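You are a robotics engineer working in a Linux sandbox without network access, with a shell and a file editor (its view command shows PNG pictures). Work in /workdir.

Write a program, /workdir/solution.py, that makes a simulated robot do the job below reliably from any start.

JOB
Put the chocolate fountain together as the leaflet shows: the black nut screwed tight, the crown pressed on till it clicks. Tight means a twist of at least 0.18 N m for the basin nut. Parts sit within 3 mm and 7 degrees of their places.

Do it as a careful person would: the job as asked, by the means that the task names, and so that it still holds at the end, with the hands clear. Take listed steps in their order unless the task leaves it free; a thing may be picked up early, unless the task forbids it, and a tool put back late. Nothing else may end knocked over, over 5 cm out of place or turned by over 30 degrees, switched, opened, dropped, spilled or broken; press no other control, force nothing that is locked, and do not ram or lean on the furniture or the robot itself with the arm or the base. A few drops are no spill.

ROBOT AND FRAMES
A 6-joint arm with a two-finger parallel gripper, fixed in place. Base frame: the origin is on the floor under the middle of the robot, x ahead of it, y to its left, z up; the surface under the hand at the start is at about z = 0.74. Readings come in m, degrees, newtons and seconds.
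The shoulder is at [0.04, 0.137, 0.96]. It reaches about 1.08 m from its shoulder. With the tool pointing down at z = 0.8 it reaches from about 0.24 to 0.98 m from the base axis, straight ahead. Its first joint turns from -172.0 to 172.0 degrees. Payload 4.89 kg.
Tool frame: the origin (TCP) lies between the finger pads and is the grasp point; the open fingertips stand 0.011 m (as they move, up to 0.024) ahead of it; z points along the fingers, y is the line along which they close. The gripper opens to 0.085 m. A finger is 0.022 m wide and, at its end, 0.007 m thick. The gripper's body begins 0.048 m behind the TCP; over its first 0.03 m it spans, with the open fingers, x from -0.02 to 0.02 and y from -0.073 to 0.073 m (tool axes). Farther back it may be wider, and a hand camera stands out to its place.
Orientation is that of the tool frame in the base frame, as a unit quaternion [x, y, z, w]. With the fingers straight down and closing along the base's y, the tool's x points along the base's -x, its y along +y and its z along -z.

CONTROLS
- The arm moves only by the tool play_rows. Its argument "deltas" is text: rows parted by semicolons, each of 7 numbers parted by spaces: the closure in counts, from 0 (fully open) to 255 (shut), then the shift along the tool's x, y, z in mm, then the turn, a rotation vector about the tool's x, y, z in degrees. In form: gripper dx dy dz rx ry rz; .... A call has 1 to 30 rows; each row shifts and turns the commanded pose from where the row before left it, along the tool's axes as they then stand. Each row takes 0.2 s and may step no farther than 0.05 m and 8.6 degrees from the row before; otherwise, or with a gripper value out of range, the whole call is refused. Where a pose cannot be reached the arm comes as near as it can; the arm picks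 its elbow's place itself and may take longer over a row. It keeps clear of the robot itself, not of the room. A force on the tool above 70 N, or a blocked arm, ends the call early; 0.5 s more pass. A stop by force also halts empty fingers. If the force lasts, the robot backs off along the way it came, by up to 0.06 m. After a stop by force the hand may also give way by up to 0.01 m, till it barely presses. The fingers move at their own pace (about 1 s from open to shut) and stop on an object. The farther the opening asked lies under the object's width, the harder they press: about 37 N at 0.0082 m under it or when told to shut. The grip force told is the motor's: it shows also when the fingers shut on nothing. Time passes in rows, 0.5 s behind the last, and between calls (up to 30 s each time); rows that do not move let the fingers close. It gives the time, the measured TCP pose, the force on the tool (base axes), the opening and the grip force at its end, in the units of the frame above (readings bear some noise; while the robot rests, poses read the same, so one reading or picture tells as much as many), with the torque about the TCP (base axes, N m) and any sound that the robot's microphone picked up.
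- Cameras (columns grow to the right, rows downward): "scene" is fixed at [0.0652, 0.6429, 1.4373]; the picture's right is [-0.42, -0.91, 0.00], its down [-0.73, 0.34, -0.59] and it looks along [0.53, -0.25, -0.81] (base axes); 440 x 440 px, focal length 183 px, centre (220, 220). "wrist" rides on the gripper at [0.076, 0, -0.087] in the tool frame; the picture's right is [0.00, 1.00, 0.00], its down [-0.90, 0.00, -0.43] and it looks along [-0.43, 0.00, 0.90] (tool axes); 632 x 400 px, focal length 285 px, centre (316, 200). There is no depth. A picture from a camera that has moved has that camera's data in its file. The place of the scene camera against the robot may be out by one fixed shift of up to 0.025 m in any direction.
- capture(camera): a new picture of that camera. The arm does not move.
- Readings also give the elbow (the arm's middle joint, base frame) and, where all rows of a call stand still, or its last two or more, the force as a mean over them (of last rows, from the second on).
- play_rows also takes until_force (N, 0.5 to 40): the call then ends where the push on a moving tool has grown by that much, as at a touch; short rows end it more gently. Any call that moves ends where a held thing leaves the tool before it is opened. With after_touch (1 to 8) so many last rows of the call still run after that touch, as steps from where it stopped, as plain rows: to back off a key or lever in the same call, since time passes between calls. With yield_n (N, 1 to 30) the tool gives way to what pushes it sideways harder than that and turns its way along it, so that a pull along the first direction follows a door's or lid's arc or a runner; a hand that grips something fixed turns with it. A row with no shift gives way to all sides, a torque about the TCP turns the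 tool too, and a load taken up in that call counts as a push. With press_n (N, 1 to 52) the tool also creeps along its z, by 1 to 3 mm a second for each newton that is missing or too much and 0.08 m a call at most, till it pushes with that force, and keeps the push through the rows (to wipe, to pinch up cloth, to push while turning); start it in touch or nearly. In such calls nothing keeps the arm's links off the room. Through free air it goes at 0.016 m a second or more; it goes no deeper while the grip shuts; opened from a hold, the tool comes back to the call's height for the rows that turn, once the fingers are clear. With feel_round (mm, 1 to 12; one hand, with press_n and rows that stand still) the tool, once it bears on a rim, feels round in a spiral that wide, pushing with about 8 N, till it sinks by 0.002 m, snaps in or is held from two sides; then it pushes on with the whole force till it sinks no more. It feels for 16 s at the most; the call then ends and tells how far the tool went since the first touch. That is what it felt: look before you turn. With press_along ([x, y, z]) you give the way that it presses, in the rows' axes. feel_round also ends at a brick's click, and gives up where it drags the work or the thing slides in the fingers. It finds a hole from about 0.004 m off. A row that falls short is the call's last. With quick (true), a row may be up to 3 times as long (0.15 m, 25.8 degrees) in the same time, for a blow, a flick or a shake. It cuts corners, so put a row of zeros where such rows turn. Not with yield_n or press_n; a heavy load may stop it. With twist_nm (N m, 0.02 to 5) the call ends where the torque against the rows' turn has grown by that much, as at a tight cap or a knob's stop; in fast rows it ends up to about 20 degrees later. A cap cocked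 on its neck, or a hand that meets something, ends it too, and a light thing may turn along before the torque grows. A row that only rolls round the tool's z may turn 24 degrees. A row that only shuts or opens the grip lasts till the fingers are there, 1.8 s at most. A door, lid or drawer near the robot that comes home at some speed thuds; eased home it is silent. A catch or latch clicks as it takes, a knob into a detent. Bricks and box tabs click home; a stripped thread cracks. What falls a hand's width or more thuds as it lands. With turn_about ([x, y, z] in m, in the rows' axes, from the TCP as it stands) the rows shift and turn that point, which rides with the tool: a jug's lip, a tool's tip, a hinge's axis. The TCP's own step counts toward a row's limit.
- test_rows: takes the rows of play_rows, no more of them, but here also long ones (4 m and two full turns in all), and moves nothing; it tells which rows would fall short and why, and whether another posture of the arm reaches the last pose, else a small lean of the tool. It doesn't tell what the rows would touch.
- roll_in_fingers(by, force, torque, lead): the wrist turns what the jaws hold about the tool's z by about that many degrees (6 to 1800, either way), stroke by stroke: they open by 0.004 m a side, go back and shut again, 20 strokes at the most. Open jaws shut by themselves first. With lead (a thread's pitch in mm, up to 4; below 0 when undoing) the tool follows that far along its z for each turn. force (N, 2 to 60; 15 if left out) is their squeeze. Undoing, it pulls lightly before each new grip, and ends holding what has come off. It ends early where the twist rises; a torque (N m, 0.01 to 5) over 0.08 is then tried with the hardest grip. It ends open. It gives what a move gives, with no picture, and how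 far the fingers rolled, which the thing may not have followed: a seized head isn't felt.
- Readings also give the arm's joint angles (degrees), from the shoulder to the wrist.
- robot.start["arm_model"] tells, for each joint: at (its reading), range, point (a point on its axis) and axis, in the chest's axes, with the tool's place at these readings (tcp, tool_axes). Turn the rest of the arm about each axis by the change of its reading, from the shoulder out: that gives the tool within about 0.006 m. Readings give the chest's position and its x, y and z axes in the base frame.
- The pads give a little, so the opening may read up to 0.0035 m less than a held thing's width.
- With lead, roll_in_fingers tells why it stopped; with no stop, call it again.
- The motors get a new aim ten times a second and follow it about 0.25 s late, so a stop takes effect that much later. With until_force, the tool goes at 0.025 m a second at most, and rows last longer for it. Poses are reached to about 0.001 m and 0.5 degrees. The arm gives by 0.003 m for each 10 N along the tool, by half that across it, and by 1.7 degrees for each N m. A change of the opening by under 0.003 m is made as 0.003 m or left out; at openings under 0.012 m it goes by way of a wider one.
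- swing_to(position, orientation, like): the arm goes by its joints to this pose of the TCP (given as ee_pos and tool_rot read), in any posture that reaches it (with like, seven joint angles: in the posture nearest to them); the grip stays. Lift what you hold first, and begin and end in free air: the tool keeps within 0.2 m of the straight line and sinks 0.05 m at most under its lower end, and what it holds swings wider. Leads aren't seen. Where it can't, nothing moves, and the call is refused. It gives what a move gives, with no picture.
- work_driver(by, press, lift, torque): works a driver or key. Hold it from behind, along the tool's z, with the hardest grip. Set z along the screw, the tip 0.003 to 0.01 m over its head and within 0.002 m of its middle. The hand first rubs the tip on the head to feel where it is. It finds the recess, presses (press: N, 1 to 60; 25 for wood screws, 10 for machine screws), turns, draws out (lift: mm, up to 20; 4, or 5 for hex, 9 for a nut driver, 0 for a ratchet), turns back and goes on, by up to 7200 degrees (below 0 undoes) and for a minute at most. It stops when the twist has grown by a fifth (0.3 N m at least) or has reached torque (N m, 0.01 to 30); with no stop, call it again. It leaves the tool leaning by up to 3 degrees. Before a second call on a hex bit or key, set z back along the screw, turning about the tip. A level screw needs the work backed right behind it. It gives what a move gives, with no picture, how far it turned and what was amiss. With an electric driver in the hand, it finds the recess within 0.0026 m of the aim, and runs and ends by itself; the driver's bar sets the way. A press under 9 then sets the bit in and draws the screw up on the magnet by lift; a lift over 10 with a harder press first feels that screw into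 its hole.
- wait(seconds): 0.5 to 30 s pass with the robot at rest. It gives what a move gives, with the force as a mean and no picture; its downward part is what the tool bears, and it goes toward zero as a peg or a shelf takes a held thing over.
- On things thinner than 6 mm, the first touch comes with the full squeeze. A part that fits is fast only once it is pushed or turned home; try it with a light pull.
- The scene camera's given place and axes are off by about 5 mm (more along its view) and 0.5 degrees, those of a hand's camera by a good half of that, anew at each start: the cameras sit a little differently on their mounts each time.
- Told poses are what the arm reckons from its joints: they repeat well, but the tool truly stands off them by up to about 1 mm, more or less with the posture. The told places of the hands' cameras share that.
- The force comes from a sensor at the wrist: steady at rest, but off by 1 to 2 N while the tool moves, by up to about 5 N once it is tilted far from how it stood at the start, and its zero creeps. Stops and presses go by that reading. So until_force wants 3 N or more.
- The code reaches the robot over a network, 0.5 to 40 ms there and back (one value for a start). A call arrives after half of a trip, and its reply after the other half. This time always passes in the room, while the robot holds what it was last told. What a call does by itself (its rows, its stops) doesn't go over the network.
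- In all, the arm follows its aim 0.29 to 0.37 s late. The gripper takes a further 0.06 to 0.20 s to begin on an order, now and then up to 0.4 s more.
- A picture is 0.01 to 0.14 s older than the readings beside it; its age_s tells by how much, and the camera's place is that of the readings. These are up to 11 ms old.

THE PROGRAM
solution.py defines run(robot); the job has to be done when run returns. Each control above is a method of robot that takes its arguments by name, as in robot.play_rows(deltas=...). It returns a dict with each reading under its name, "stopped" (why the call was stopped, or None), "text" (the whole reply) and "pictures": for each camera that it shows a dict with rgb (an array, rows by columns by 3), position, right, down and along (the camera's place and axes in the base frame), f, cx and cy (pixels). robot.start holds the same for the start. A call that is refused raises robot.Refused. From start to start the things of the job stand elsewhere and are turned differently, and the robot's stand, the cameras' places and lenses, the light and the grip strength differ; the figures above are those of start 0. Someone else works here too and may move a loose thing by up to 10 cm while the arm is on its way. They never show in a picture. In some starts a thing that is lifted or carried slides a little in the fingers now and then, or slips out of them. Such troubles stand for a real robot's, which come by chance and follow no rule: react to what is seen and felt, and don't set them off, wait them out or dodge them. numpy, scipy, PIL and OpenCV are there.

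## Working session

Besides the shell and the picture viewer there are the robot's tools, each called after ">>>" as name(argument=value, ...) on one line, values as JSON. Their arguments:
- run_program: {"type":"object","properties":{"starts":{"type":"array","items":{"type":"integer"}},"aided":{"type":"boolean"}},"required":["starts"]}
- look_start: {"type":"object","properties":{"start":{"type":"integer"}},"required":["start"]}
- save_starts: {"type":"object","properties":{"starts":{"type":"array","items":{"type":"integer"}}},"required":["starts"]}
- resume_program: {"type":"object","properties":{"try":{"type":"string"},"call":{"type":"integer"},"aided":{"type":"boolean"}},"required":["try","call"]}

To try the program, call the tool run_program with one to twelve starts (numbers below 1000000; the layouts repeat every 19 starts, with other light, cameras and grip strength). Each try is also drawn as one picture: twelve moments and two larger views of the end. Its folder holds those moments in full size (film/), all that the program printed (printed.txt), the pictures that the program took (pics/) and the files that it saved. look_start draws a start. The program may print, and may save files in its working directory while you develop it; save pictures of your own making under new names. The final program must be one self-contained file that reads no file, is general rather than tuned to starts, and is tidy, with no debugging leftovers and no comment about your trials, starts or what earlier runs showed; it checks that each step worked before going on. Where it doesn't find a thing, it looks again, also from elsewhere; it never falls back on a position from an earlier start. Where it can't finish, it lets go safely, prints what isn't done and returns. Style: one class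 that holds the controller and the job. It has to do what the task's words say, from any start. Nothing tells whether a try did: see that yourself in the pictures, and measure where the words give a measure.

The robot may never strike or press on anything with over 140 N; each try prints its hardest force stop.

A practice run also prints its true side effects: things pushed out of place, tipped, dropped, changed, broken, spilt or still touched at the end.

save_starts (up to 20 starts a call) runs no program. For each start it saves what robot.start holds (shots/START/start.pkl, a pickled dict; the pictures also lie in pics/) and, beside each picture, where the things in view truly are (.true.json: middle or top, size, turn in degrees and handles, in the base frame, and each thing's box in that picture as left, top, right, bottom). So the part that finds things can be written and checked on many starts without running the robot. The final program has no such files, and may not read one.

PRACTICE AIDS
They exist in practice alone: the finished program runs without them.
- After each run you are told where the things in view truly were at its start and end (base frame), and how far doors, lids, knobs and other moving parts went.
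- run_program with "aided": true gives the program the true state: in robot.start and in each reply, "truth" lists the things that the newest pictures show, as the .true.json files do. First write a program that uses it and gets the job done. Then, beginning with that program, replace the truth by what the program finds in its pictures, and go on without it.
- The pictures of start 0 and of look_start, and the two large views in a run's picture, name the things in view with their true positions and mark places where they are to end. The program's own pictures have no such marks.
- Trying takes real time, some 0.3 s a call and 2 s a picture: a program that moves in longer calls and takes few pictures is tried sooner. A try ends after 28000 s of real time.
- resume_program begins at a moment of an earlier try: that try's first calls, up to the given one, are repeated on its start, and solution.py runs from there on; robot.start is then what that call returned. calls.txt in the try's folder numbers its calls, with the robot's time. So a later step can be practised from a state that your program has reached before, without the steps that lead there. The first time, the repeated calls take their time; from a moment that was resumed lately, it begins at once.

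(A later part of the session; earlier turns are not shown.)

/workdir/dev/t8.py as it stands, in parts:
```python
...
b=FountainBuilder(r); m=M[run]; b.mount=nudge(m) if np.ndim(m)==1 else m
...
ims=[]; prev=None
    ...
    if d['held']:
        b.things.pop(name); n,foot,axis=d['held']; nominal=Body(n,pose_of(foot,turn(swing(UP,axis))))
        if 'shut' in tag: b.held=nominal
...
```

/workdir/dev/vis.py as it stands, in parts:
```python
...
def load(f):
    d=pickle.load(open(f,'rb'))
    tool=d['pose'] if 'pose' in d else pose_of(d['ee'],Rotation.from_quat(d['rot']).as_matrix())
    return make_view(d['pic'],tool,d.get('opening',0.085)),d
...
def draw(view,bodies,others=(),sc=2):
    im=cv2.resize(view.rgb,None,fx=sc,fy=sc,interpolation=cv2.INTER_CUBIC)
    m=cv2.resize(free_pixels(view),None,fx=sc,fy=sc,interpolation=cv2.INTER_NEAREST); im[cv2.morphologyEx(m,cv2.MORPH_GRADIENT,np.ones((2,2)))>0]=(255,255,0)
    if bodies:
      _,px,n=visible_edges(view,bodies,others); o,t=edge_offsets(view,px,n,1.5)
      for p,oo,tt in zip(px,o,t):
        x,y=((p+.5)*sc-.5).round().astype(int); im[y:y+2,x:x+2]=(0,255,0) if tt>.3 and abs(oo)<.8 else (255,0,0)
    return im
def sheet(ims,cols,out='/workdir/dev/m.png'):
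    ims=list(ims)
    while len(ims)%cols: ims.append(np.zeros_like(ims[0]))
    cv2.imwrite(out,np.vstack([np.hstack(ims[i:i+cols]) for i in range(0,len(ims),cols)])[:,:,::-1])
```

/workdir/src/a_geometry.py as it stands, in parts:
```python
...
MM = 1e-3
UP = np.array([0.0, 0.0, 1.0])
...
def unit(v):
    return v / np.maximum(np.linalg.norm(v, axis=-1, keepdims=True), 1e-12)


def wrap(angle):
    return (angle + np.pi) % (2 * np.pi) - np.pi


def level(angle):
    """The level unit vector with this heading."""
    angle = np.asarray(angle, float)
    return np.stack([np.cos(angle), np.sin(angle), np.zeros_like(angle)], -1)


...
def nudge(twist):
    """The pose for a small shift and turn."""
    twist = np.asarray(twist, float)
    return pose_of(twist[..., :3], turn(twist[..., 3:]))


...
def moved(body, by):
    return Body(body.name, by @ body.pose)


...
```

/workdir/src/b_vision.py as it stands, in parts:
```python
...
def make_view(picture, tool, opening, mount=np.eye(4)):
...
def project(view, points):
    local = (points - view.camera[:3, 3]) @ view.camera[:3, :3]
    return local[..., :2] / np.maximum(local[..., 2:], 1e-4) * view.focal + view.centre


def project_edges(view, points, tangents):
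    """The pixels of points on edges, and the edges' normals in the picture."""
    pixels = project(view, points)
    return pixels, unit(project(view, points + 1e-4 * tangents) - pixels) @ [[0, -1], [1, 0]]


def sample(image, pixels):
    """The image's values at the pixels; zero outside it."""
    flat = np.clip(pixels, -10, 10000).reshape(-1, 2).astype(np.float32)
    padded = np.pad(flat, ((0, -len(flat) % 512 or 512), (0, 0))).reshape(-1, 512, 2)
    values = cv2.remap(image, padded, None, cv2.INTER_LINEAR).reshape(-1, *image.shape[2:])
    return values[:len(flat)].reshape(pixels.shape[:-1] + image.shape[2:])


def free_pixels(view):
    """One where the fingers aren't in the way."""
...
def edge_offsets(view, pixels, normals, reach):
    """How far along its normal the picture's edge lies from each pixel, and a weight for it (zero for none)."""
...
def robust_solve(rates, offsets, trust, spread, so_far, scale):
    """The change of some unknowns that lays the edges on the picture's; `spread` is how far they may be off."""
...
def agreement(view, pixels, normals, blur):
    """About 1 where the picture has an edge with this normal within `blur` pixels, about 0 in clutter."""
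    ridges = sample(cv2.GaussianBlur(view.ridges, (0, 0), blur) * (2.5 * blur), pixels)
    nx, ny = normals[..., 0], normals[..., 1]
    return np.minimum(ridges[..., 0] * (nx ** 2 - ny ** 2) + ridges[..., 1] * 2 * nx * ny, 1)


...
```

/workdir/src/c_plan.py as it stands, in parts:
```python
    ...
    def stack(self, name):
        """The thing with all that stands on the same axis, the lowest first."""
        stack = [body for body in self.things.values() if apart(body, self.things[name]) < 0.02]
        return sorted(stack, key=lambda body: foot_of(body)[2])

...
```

```bash
cd /workdir/dev; sed -i 's/nominal=Body(n,pose_of(foot,turn(swing(UP,axis))))/nominal=Body(n,pose_of(foot,turn(swing(-UP,axis))@FINGERS_DOWN))/' t8.py; cat >> t8.py <<'E'
    if any(tag.startswith(x) for x in sys.argv[2:]):
        st=b.stack(target); bodies=st+([moved(b.held,b.pose)] if b.held else [])
        ims.append(draw(b.view,bodies,[o for o in b.things.values() if o.name not in [x.name for x in st]],sc=1.5))
if ims: sheet(ims,2)
E
export OMP_NUM_THREADS=1; python3 t8.py 013_start5 | grep -E "tower|auger|crown" & python3 t8.py 013_start1 11 31 37 18 23 21 | grep tower; wait
```

```text
15_tower_above | tower True [1.4 0.7] [  0.65 331.  ] 0.0s
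16_tower_shut grip 0.69 d [-1.  -2.8  0.6] tilt 0.2/0 err [ 1.2  0.9 -0.5]  0.1s
17_tower_aside grip 0.56 d [-1.5 -1.7  0.5] tilt 0.9/1 err  | base True [1.  0.5] [  0.66 310.  ] 0.1s
18_tower_hover grip 0.60 d [-1.3 -2.   0.4] tilt 0.8/1 err [ 0.9  0.2 -0.5] | base True [1.  0.8] [  0.78 252.  ] 0.1s
19_tower_touch grip 0.61 d [-0.6 -1.8  0.5] tilt 0.3/0 err [ 1.4  0.3 -0.6] | base True [0.9 0.5] [  0.79 274.  ] 0.1s
20_tower_done | base True [0.9 0.3] [  0.64 611.  ] 0.1s
21_auger_above | auger True [ 1.3 -0.5] [  0.54 151.  ] 0.0s
22_auger_shut grip 0.19 d [-53.4   0.4   7.7] tilt 14.3/0 err [ 22.7  22.1 -10.3]  0.0s
23_auger_aside grip 0.33 d [-88.7   0.6   9.4] tilt 23.0/0 err  | base True [1.1 0.7] [  0.73 381.  ] 0.1s
24_auger_hover grip 0.37 d [-98.7   0.8  21.1] tilt 23.2/0 err [ 44.6  45.  -27.9] | base True [1.1 0.9] [  0.58 387.  ] 0.1s
25_auger_touch grip 0.38 d [-115.5    0.7   -0.8] tilt 32.1/1 err [ 48.3  49.  -12.6] | base True [0.9 0.9] [  0.65 549.  ] 0.1s
26_auger_done | base True [1.2 0.9] [  0.62 413.  ] 0.1s
46_crown_above | crown True [0.8 0.2] [  0.74 304.  ] 0.0s
47_crown_shut grip 0.72 d [ 0.2 -1.1  1.2] tilt 0.1/0 err [ 0.7  0.2 -0.2]  0.1s
48_crown_aside grip 0.70 d [ 0.1 -0.7  1.3] tilt 0.2/0 err  | base True [0.8 0.8] [  0.69 579.  ] 0.3s
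49_crown_hover grip 0.69 d [-0.2 -0.6  0.8] tilt 0.2/0 err [ 1.7  0.4 -0. ] | base True [1.2 1.1] [  0.72 574.  ] 0.3s
50_crown_touch grip 0.70 d [ 0.2 -0.1  1.1] tilt 0.3/0 err [0.9 0.8 0.3] | base True [0.5 1. ] [  0.72 563.  ] 0.3s
51_crown_pressed grip 0.18 d [-10.8  -0.3   1.6] tilt 0.7/0 err  | base True [1.  0.9] [  0.52 781.  ] 0.3s
52_crown_done | base True [1.8 1. ] [  0.71 875.  ] 0.3s
15_tower_above | tower True [0.6 0.6] [  0.67 337.  ] 0.0s
16_tower_shut grip 0.70 d [ 0.3 -0.7  0. ] tilt 0.2/0 err [ 0.9 -0.2 -0.7]  0.1s
17_tower_aside grip 0.64 d [ 0.8  0.3 -0.6] tilt 0.5/1 err  | base True [0.4 0.4] [  0.67 309.  ] 0.2s
18_tower_hover grip 0.65 d [0.8 0.2 1. ] tilt 0.8/1 err [ 0.8  0.2 -1.6] | base True [0.4 0.5] [  0.83 255.  ] 0.2s
19_tower_touch grip 0.67 d [0.9 0.3 1.5] tilt 0.8/1 err [ 1.4  0.1 -1.8] | base True [0.8 0.5] [  0.79 283.  ] 0.1s
20_tower_done | base True [ 0.5 -0. ] [  0.65 629.  ] 0.1s
```

View /workdir/dev/m.png

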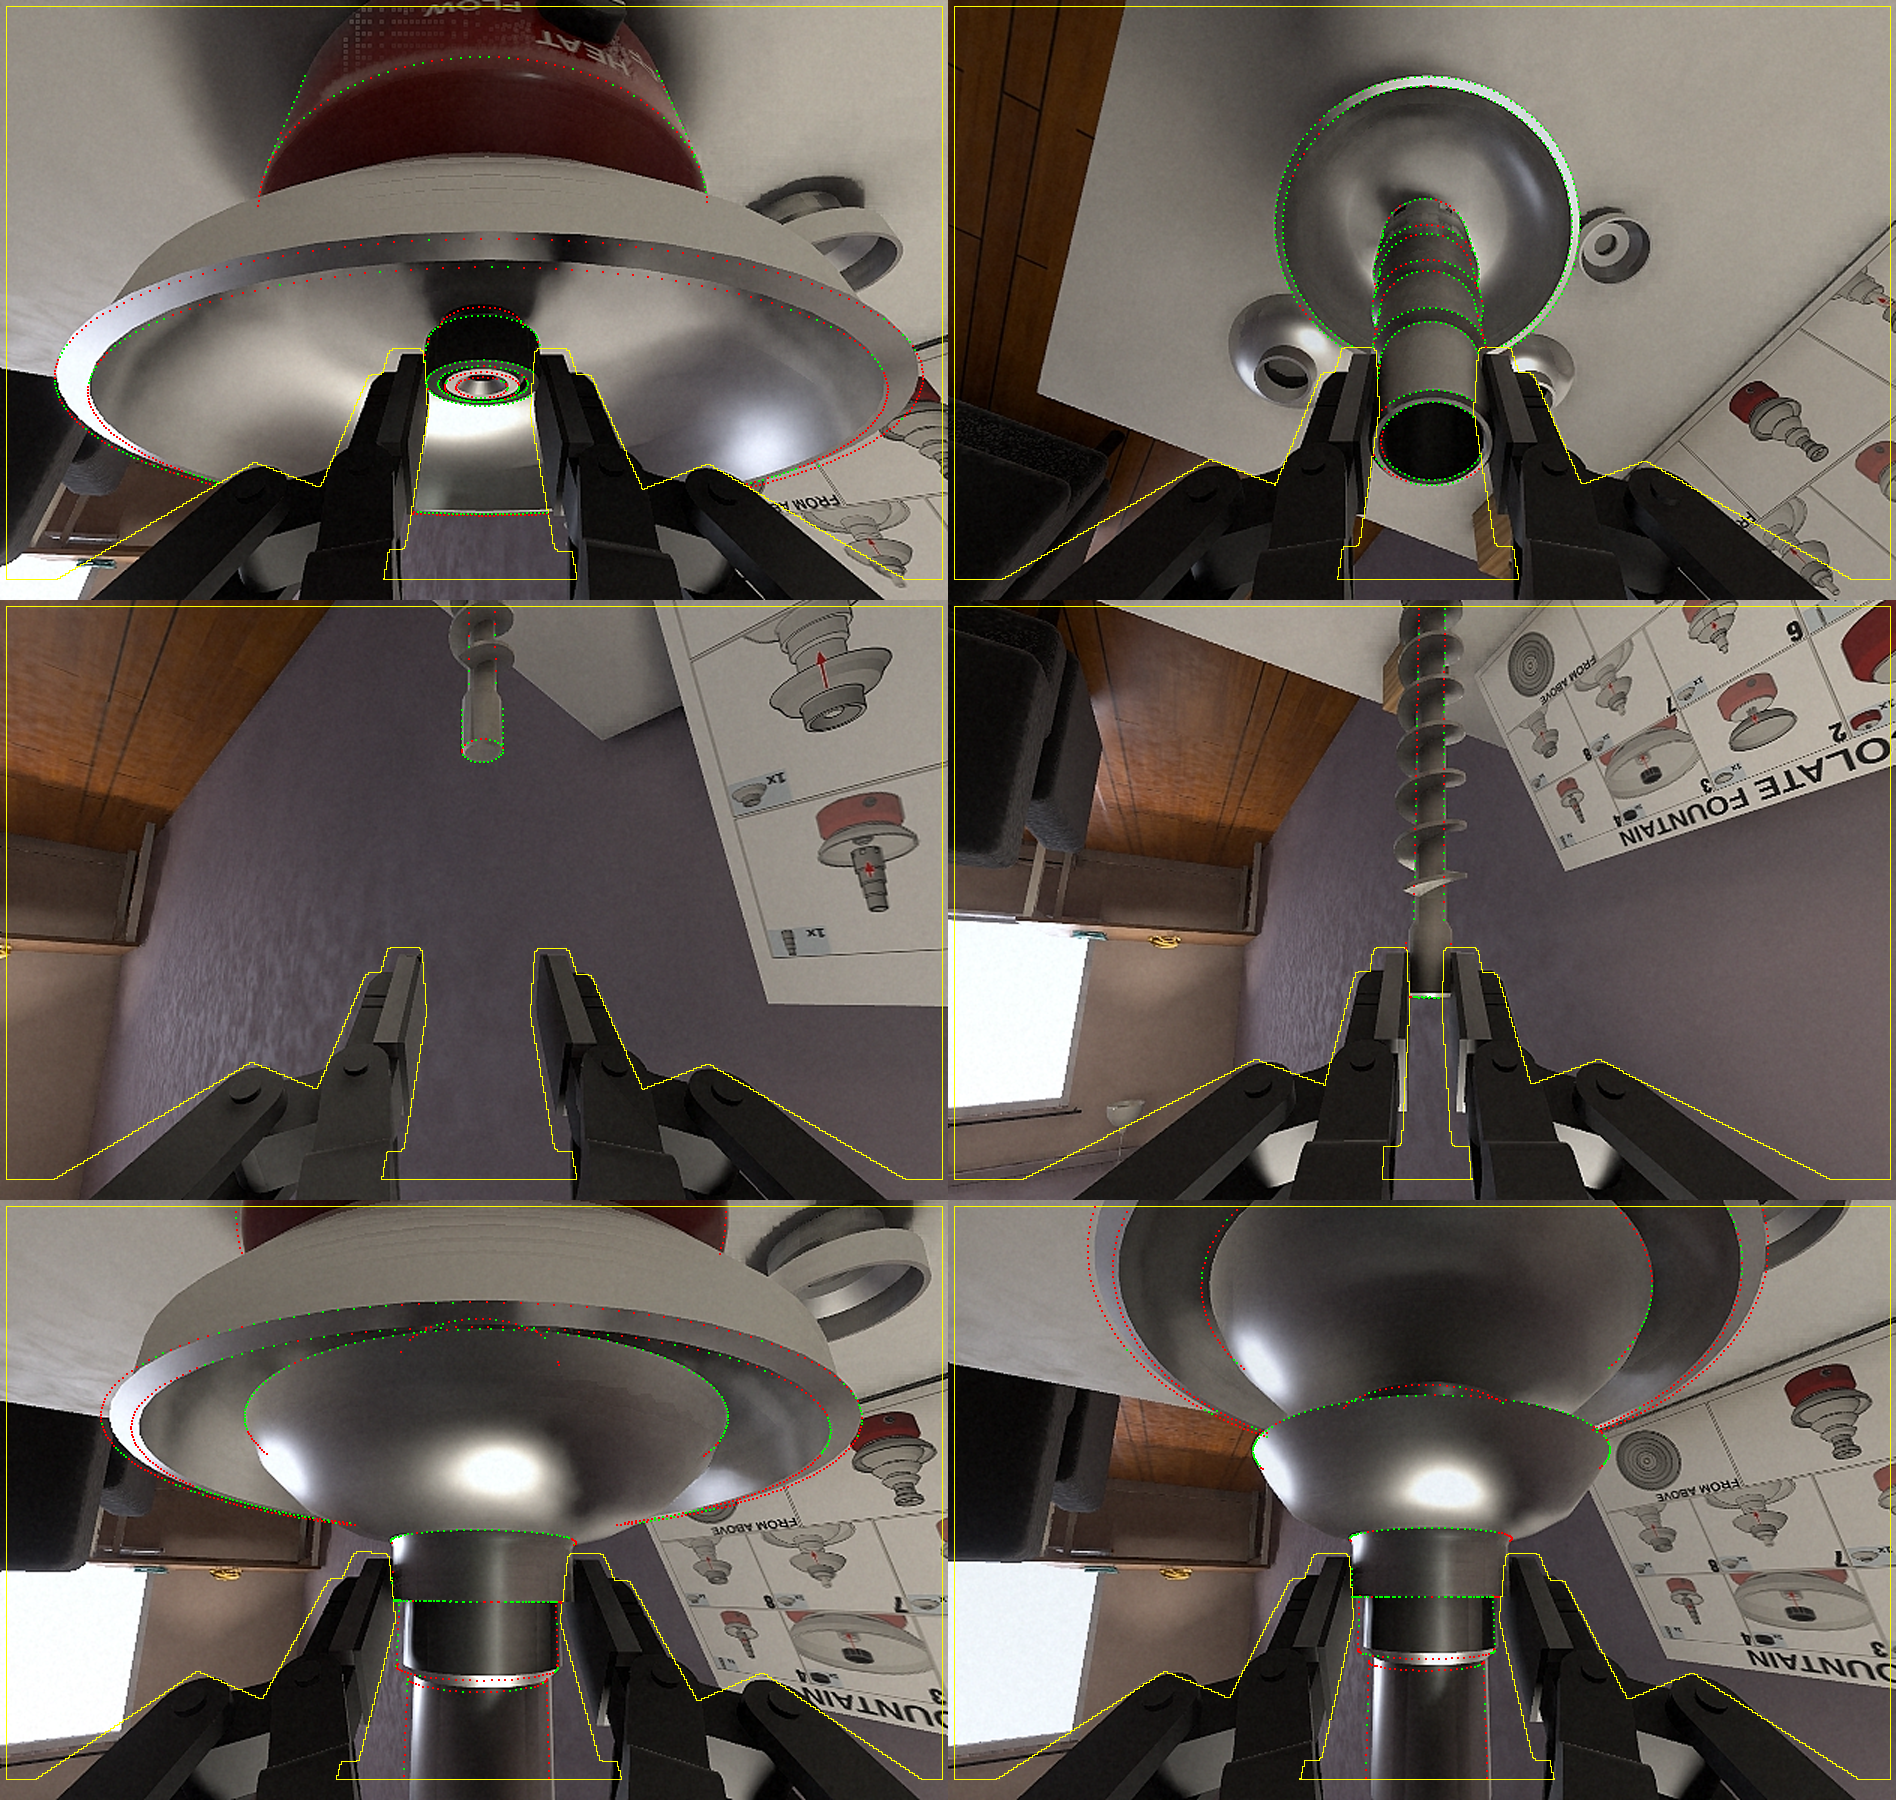

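```bash
cd /workdir/dev; cat > helix.py <<'E'
from vis import *
M=pickle.load(open('mounts.pkl','rb')); np.set_printoptions(suppress=True)
data=[]
for run in ('013_start1','013_start5','013_start13'):
    m=M[run]; m=nudge(m) if np.ndim(m)==1 else m
    for f in sorted(glob.glob(f'../runs/{run}/*auger_*.pkl'))[:4]:
        d=pickle.load(open(f,'rb')); v=make_view(d['pic'],d['pose'],d['opening'],m); t=d['T']['auger']
        if 'aside' in f: continue
        data.append((f,v,np.array(t['centre'])-[0,0,.089],np.radians(t['yaw'])))
def pts(foot,r,pitch,phase,hand,lo=18,hi=142):
    z=np.linspace(lo,hi,500); a=hand*(z-80)/pitch*2*np.pi+phase
    p=(r*level(a)+z[:,None]*UP)*MM+foot; t=unit(np.gradient(p,axis=0)); return p,t,level(a)
def score(v,foot,*a):
    p,t,o=pts(foot,*a); k=((v.camera[:3,3]-p)*o).sum(1)>0; px,n=project_edges(v,p,t); k&=sample(free_pixels(v),px)>0
    return agreement(v,px[k],n[k],1.2).sum()/(k.sum()+5)
ims=[]
for f,v,foot,yaw in data:
    best=max(((score(v,foot+[.001,.0005,0],11.5,p,ph,h),p,ph,h) for h in(1,-1) for p in (16,16.5,17,17.5,18) for ph in np.radians(np.arange(0,360,12))))
    r=optimize.minimize(lambda x:-score(v,foot+[x[3]*MM,x[4]*MM,0],x[0],x[1],x[2],best[3]),[11.5,best[1],best[2],1,.5],method='Powell',options=dict(direc=np.diag([.3,.1,.05,.5,.5])))
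    print(f[8:],'%.2f'%-r.fun,r.x.round(2),best[3],'phase-yaw %.0f'%np.degrees(wrap(r.x[2]-yaw)))
    im=cv2.resize(v.rgb,None,fx=3,fy=3,interpolation=cv2.INTER_CUBIC); p,t,o=pts(foot+[r.x[3]*MM,r.x[4]*MM,0],*r.x[:3],best[3]); k=((v.camera[:3,3]-p)*o).sum(1)>0
    for q in project(v,p[k])[::2]:
        x,y=((q+.5)*3-.5).round().astype(int)
        if 0<=x<1896 and 0<=y<1200: im[y:y+2,x:x+2]=(0,255,0)
    ims.append(im[:1050,850:1050])
sheet(ims,9)
E
export OMP_NUM_THREADS=1; python3 helix.py
```

```text
013_start1/21_auger_above.pkl 0.74 [11.42 17.93  4.61  1.16  0.99] 1 phase-yaw 40
013_start1/22_auger_shut.pkl 0.73 [11.18 16.65  3.41  0.84 -0.1 ] 1 phase-yaw -29
013_start1/24_auger_hover.pkl 0.75 [11.28 16.16  2.53  0.43  0.05] 1 phase-yaw -64
013_start5/21_auger_above.pkl 0.52 [11.14 15.91  3.77  1.45  0.44] -1 phase-yaw -74
013_start5/22_auger_shut.pkl 0.47 [11.48 16.01  3.56  1.27  0.37] 1 phase-yaw -86
013_start5/24_auger_hover.pkl 0.55 [11.17 16.5   3.79  0.58  0.42] 1 phase-yaw -73
013_start13/21_auger_above.pkl 0.60 [11.57 16.    5.03  1.    0.74] 1 phase-yaw 36
013_start13/22_auger_shut.pkl 0.56 [11.54 16.46  3.98  1.37  0.27] 1 phase-yaw -24
013_start13/24_auger_hover.pkl 0.65 [10.79 16.5   3.98  0.42 -0.01] 1 phase-yaw -32
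```

View /workdir/dev/m.png

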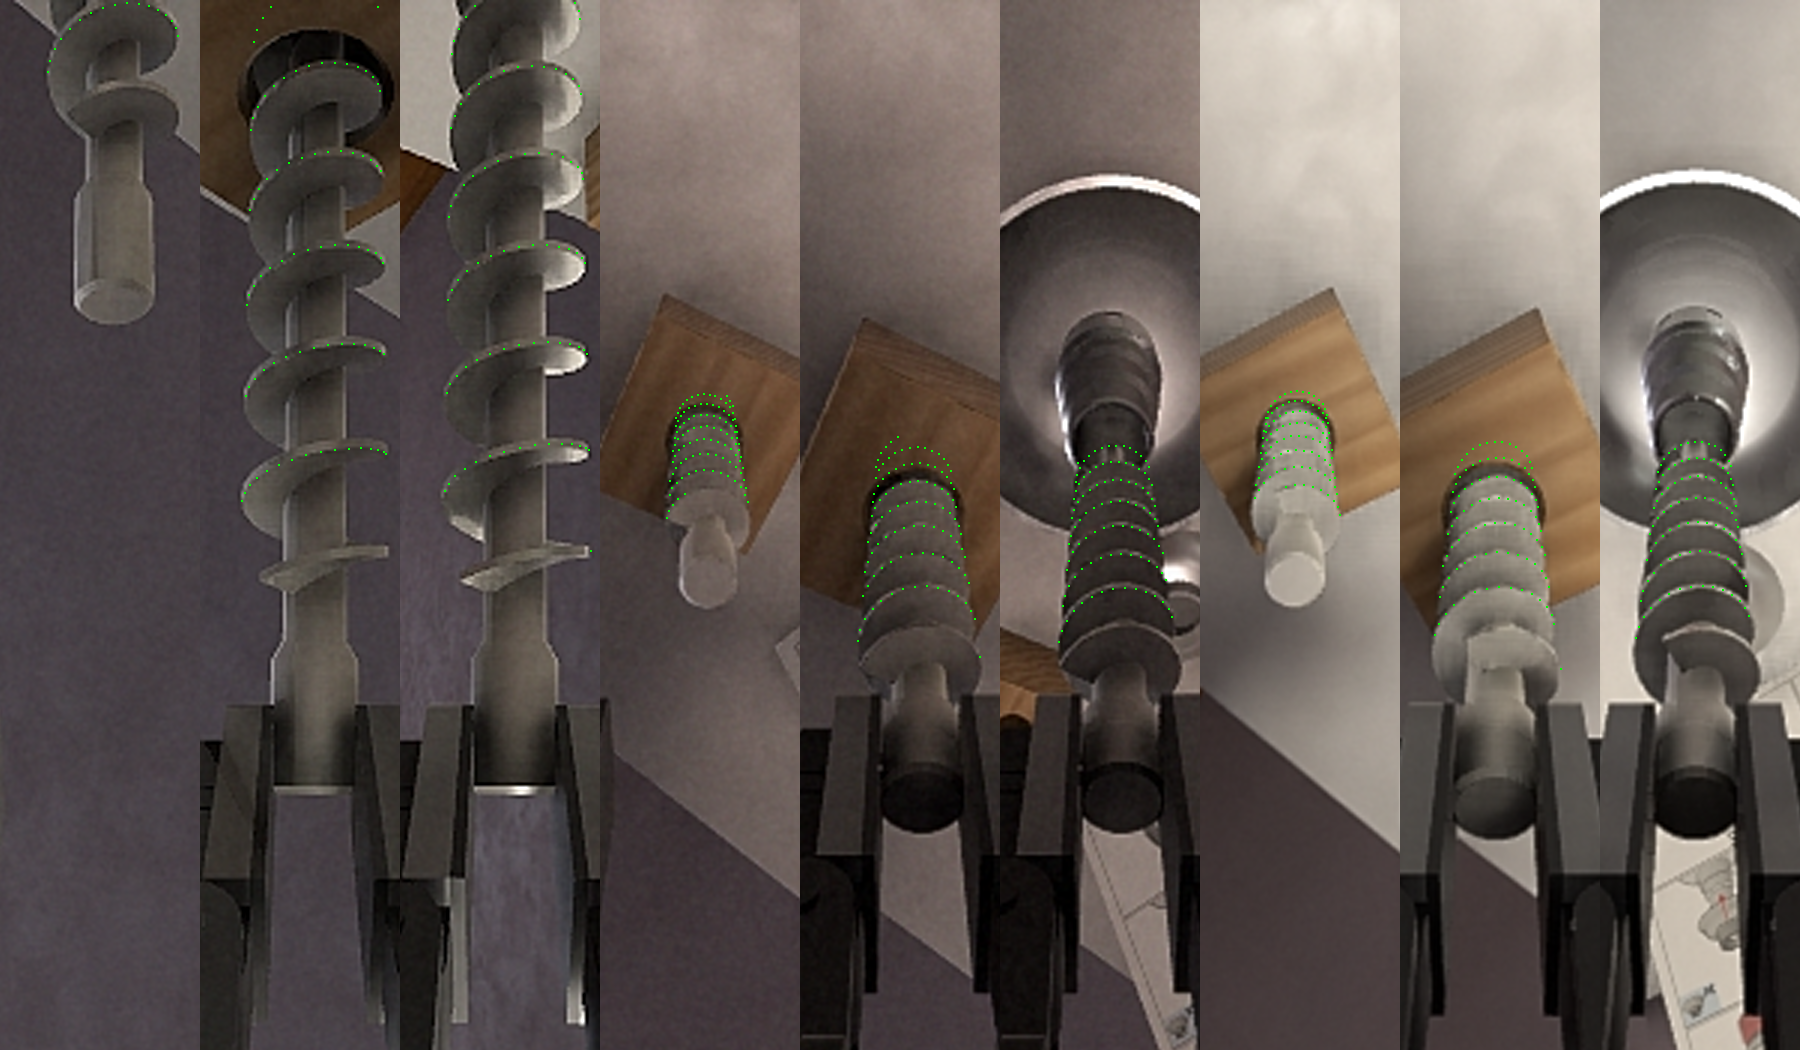

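```bash
cd /workdir/dev; cat > helix2.py <<'E'
from vis import *
M=pickle.load(open('mounts.pkl','rb')); np.set_printoptions(suppress=True,linewidth=200)
data=[]
for run in ('013_start1','013_start5','013_start13'):
    m=M[run]; m=nudge(m) if np.ndim(m)==1 else m
    for f in sorted(glob.glob(f'../runs/{run}/*auger_*.pkl'))[:4]:
        d=pickle.load(open(f,'rb')); v=make_view(d['pic'],d['pose'],d['opening'],m); t=d['T']['auger']
        if 'aside' in f: continue
        data.append((f,v,np.array(t['centre'])-[0,0,.089],np.radians(t['yaw']),free_pixels(v)))
def model(g,foot,yaw,d):
    r,pitch,ph,th=g; z=np.linspace(22,143,400); a=(z-80)/pitch*2*np.pi+ph+yaw
    P=[];T=[];O=[]
    for s in(-.5,.5):
        p=(r*level(a)+(z+s*th)[:,None]*UP); P.append(p);T.append(unit(np.gradient(p,axis=0)));O.append(level(a))
    a=np.linspace(0,2*np.pi,60); P.append(6.6*level(a)+178*UP);T.append(level(a+np.pi/2));O.append(0*level(a))
    return (np.concatenate(P)+d)*MM+foot,np.concatenate(T),np.concatenate(O)
def keep(f,v,p,o,free): return (((v.camera[:3,3]-p)*o).sum(1)>=0)&(sample(free,project(v,p))>0)&(('hover' in f)|(p[:,2]>.81))
def score(g):
    tot=0
    for f,v,foot,yaw,free in data:
        p,t,o=model(g,foot,yaw,[.9,.4,-.7]); k=keep(f,v,p,o,free); px,n=project_edges(v,p[k],t[k]); tot+=agreement(v,px,n,1.5).mean()
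    return tot/len(data)
R=sorted(((score([11.3,p,ph,1.6]),p,ph) for p in (16,16.25,16.5,17) for ph in np.radians(np.arange(-120,60,12))),reverse=True); print(np.round(R[:5],2))
x=np.r_[11.3,R[0][1],R[0][2],1.6,np.tile([.9,.4,-.7,0],len(data))]; x0=x.copy(); sp=np.r_[1,1,1,1,np.tile([.7,.7,.7,.05],len(data))]
for reach in (2.5,2,1.5,1.5,1.2,1.2):
    J=[];E=[];W=[]
    for i,(f,v,foot,yaw,free) in enumerate(data):
        fn=lambda x:model(x[:4],foot,yaw+x[7+4*i],x[4+4*i:7+4*i])
        p,t,o=fn(x); k=keep(f,v,p,o,free); px,n=project_edges(v,p[k],t[k]); e,w=edge_offsets(v,px,n,reach); j=np.zeros((k.sum(),len(x)))
        for c in [0,1,2,3,*range(4+4*i,8+4*i)]:
            y=x.copy(); y[c]+=1e-3; j[:,c]=((project(v,fn(y)[0][k])-px)*n).sum(1)/1e-3
        J.append(j);E.append(e);W.append(w)
    x=x+robust_solve(np.vstack(J),np.concatenate(E),np.concatenate(W),sp,x-x0,reach/3); print(x[:4].round(3))
print(x[4:].reshape(-1,4).round(2))
ims=[]
for i,(f,v,foot,yaw,free) in enumerate(data):
    p,t,o=model(x[:4],foot,yaw+x[7+4*i],x[4+4*i:7+4*i]); k=keep(f,v,p,o,free); im=cv2.resize(v.rgb,None,fx=3,fy=3,interpolation=cv2.INTER_CUBIC)
    px,n=project_edges(v,p[k],t[k]); print('%.2f'%agreement(v,px,n,1).mean(),end=' ')
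    for q in px[::2]:
        a,b=((q+.5)*3-.5).round().astype(int); im[b:b+2,a:a+2]=(0,255,0)
    ims.append(im[:900,850:1050])
sheet(ims,9)
E
export OMP_NUM_THREADS=1; python3 helix2.py
```

```text
[[ 0.59 16.25 -1.05]
 [ 0.59 16.5  -0.84]
 [ 0.59 16.5  -1.05]
 [ 0.59 16.   -1.26]
 [ 0.59 16.25 -1.26]]
[11.195 16.273 -1.289  1.395]
[11.237 16.278 -1.295  1.476]
[11.244 16.279 -1.283  1.518]
[11.251 16.28  -1.275  1.518]
[11.268 16.293 -1.238  1.517]
[11.29  16.295 -1.23   1.507]
[[ 0.5   0.99 -1.45 -0.  ]
 [ 0.18 -0.01 -1.14  0.02]
 [ 1.25 -0.22 -1.28 -0.02]
 [ 1.25 -0.31 -0.92 -0.  ]
 [ 0.81 -0.02 -1.14 -0.  ]
 [ 0.54  0.44 -1.02  0.  ]
 [ 0.02 -0.46 -1.18  0.  ]
 [ 0.68 -0.3  -1.26 -0.  ]
 [ 0.83  0.68 -0.88 -0.  ]]
0.63 0.66 0.70 0.46 0.49 0.52 0.55 0.58 0.58 
```

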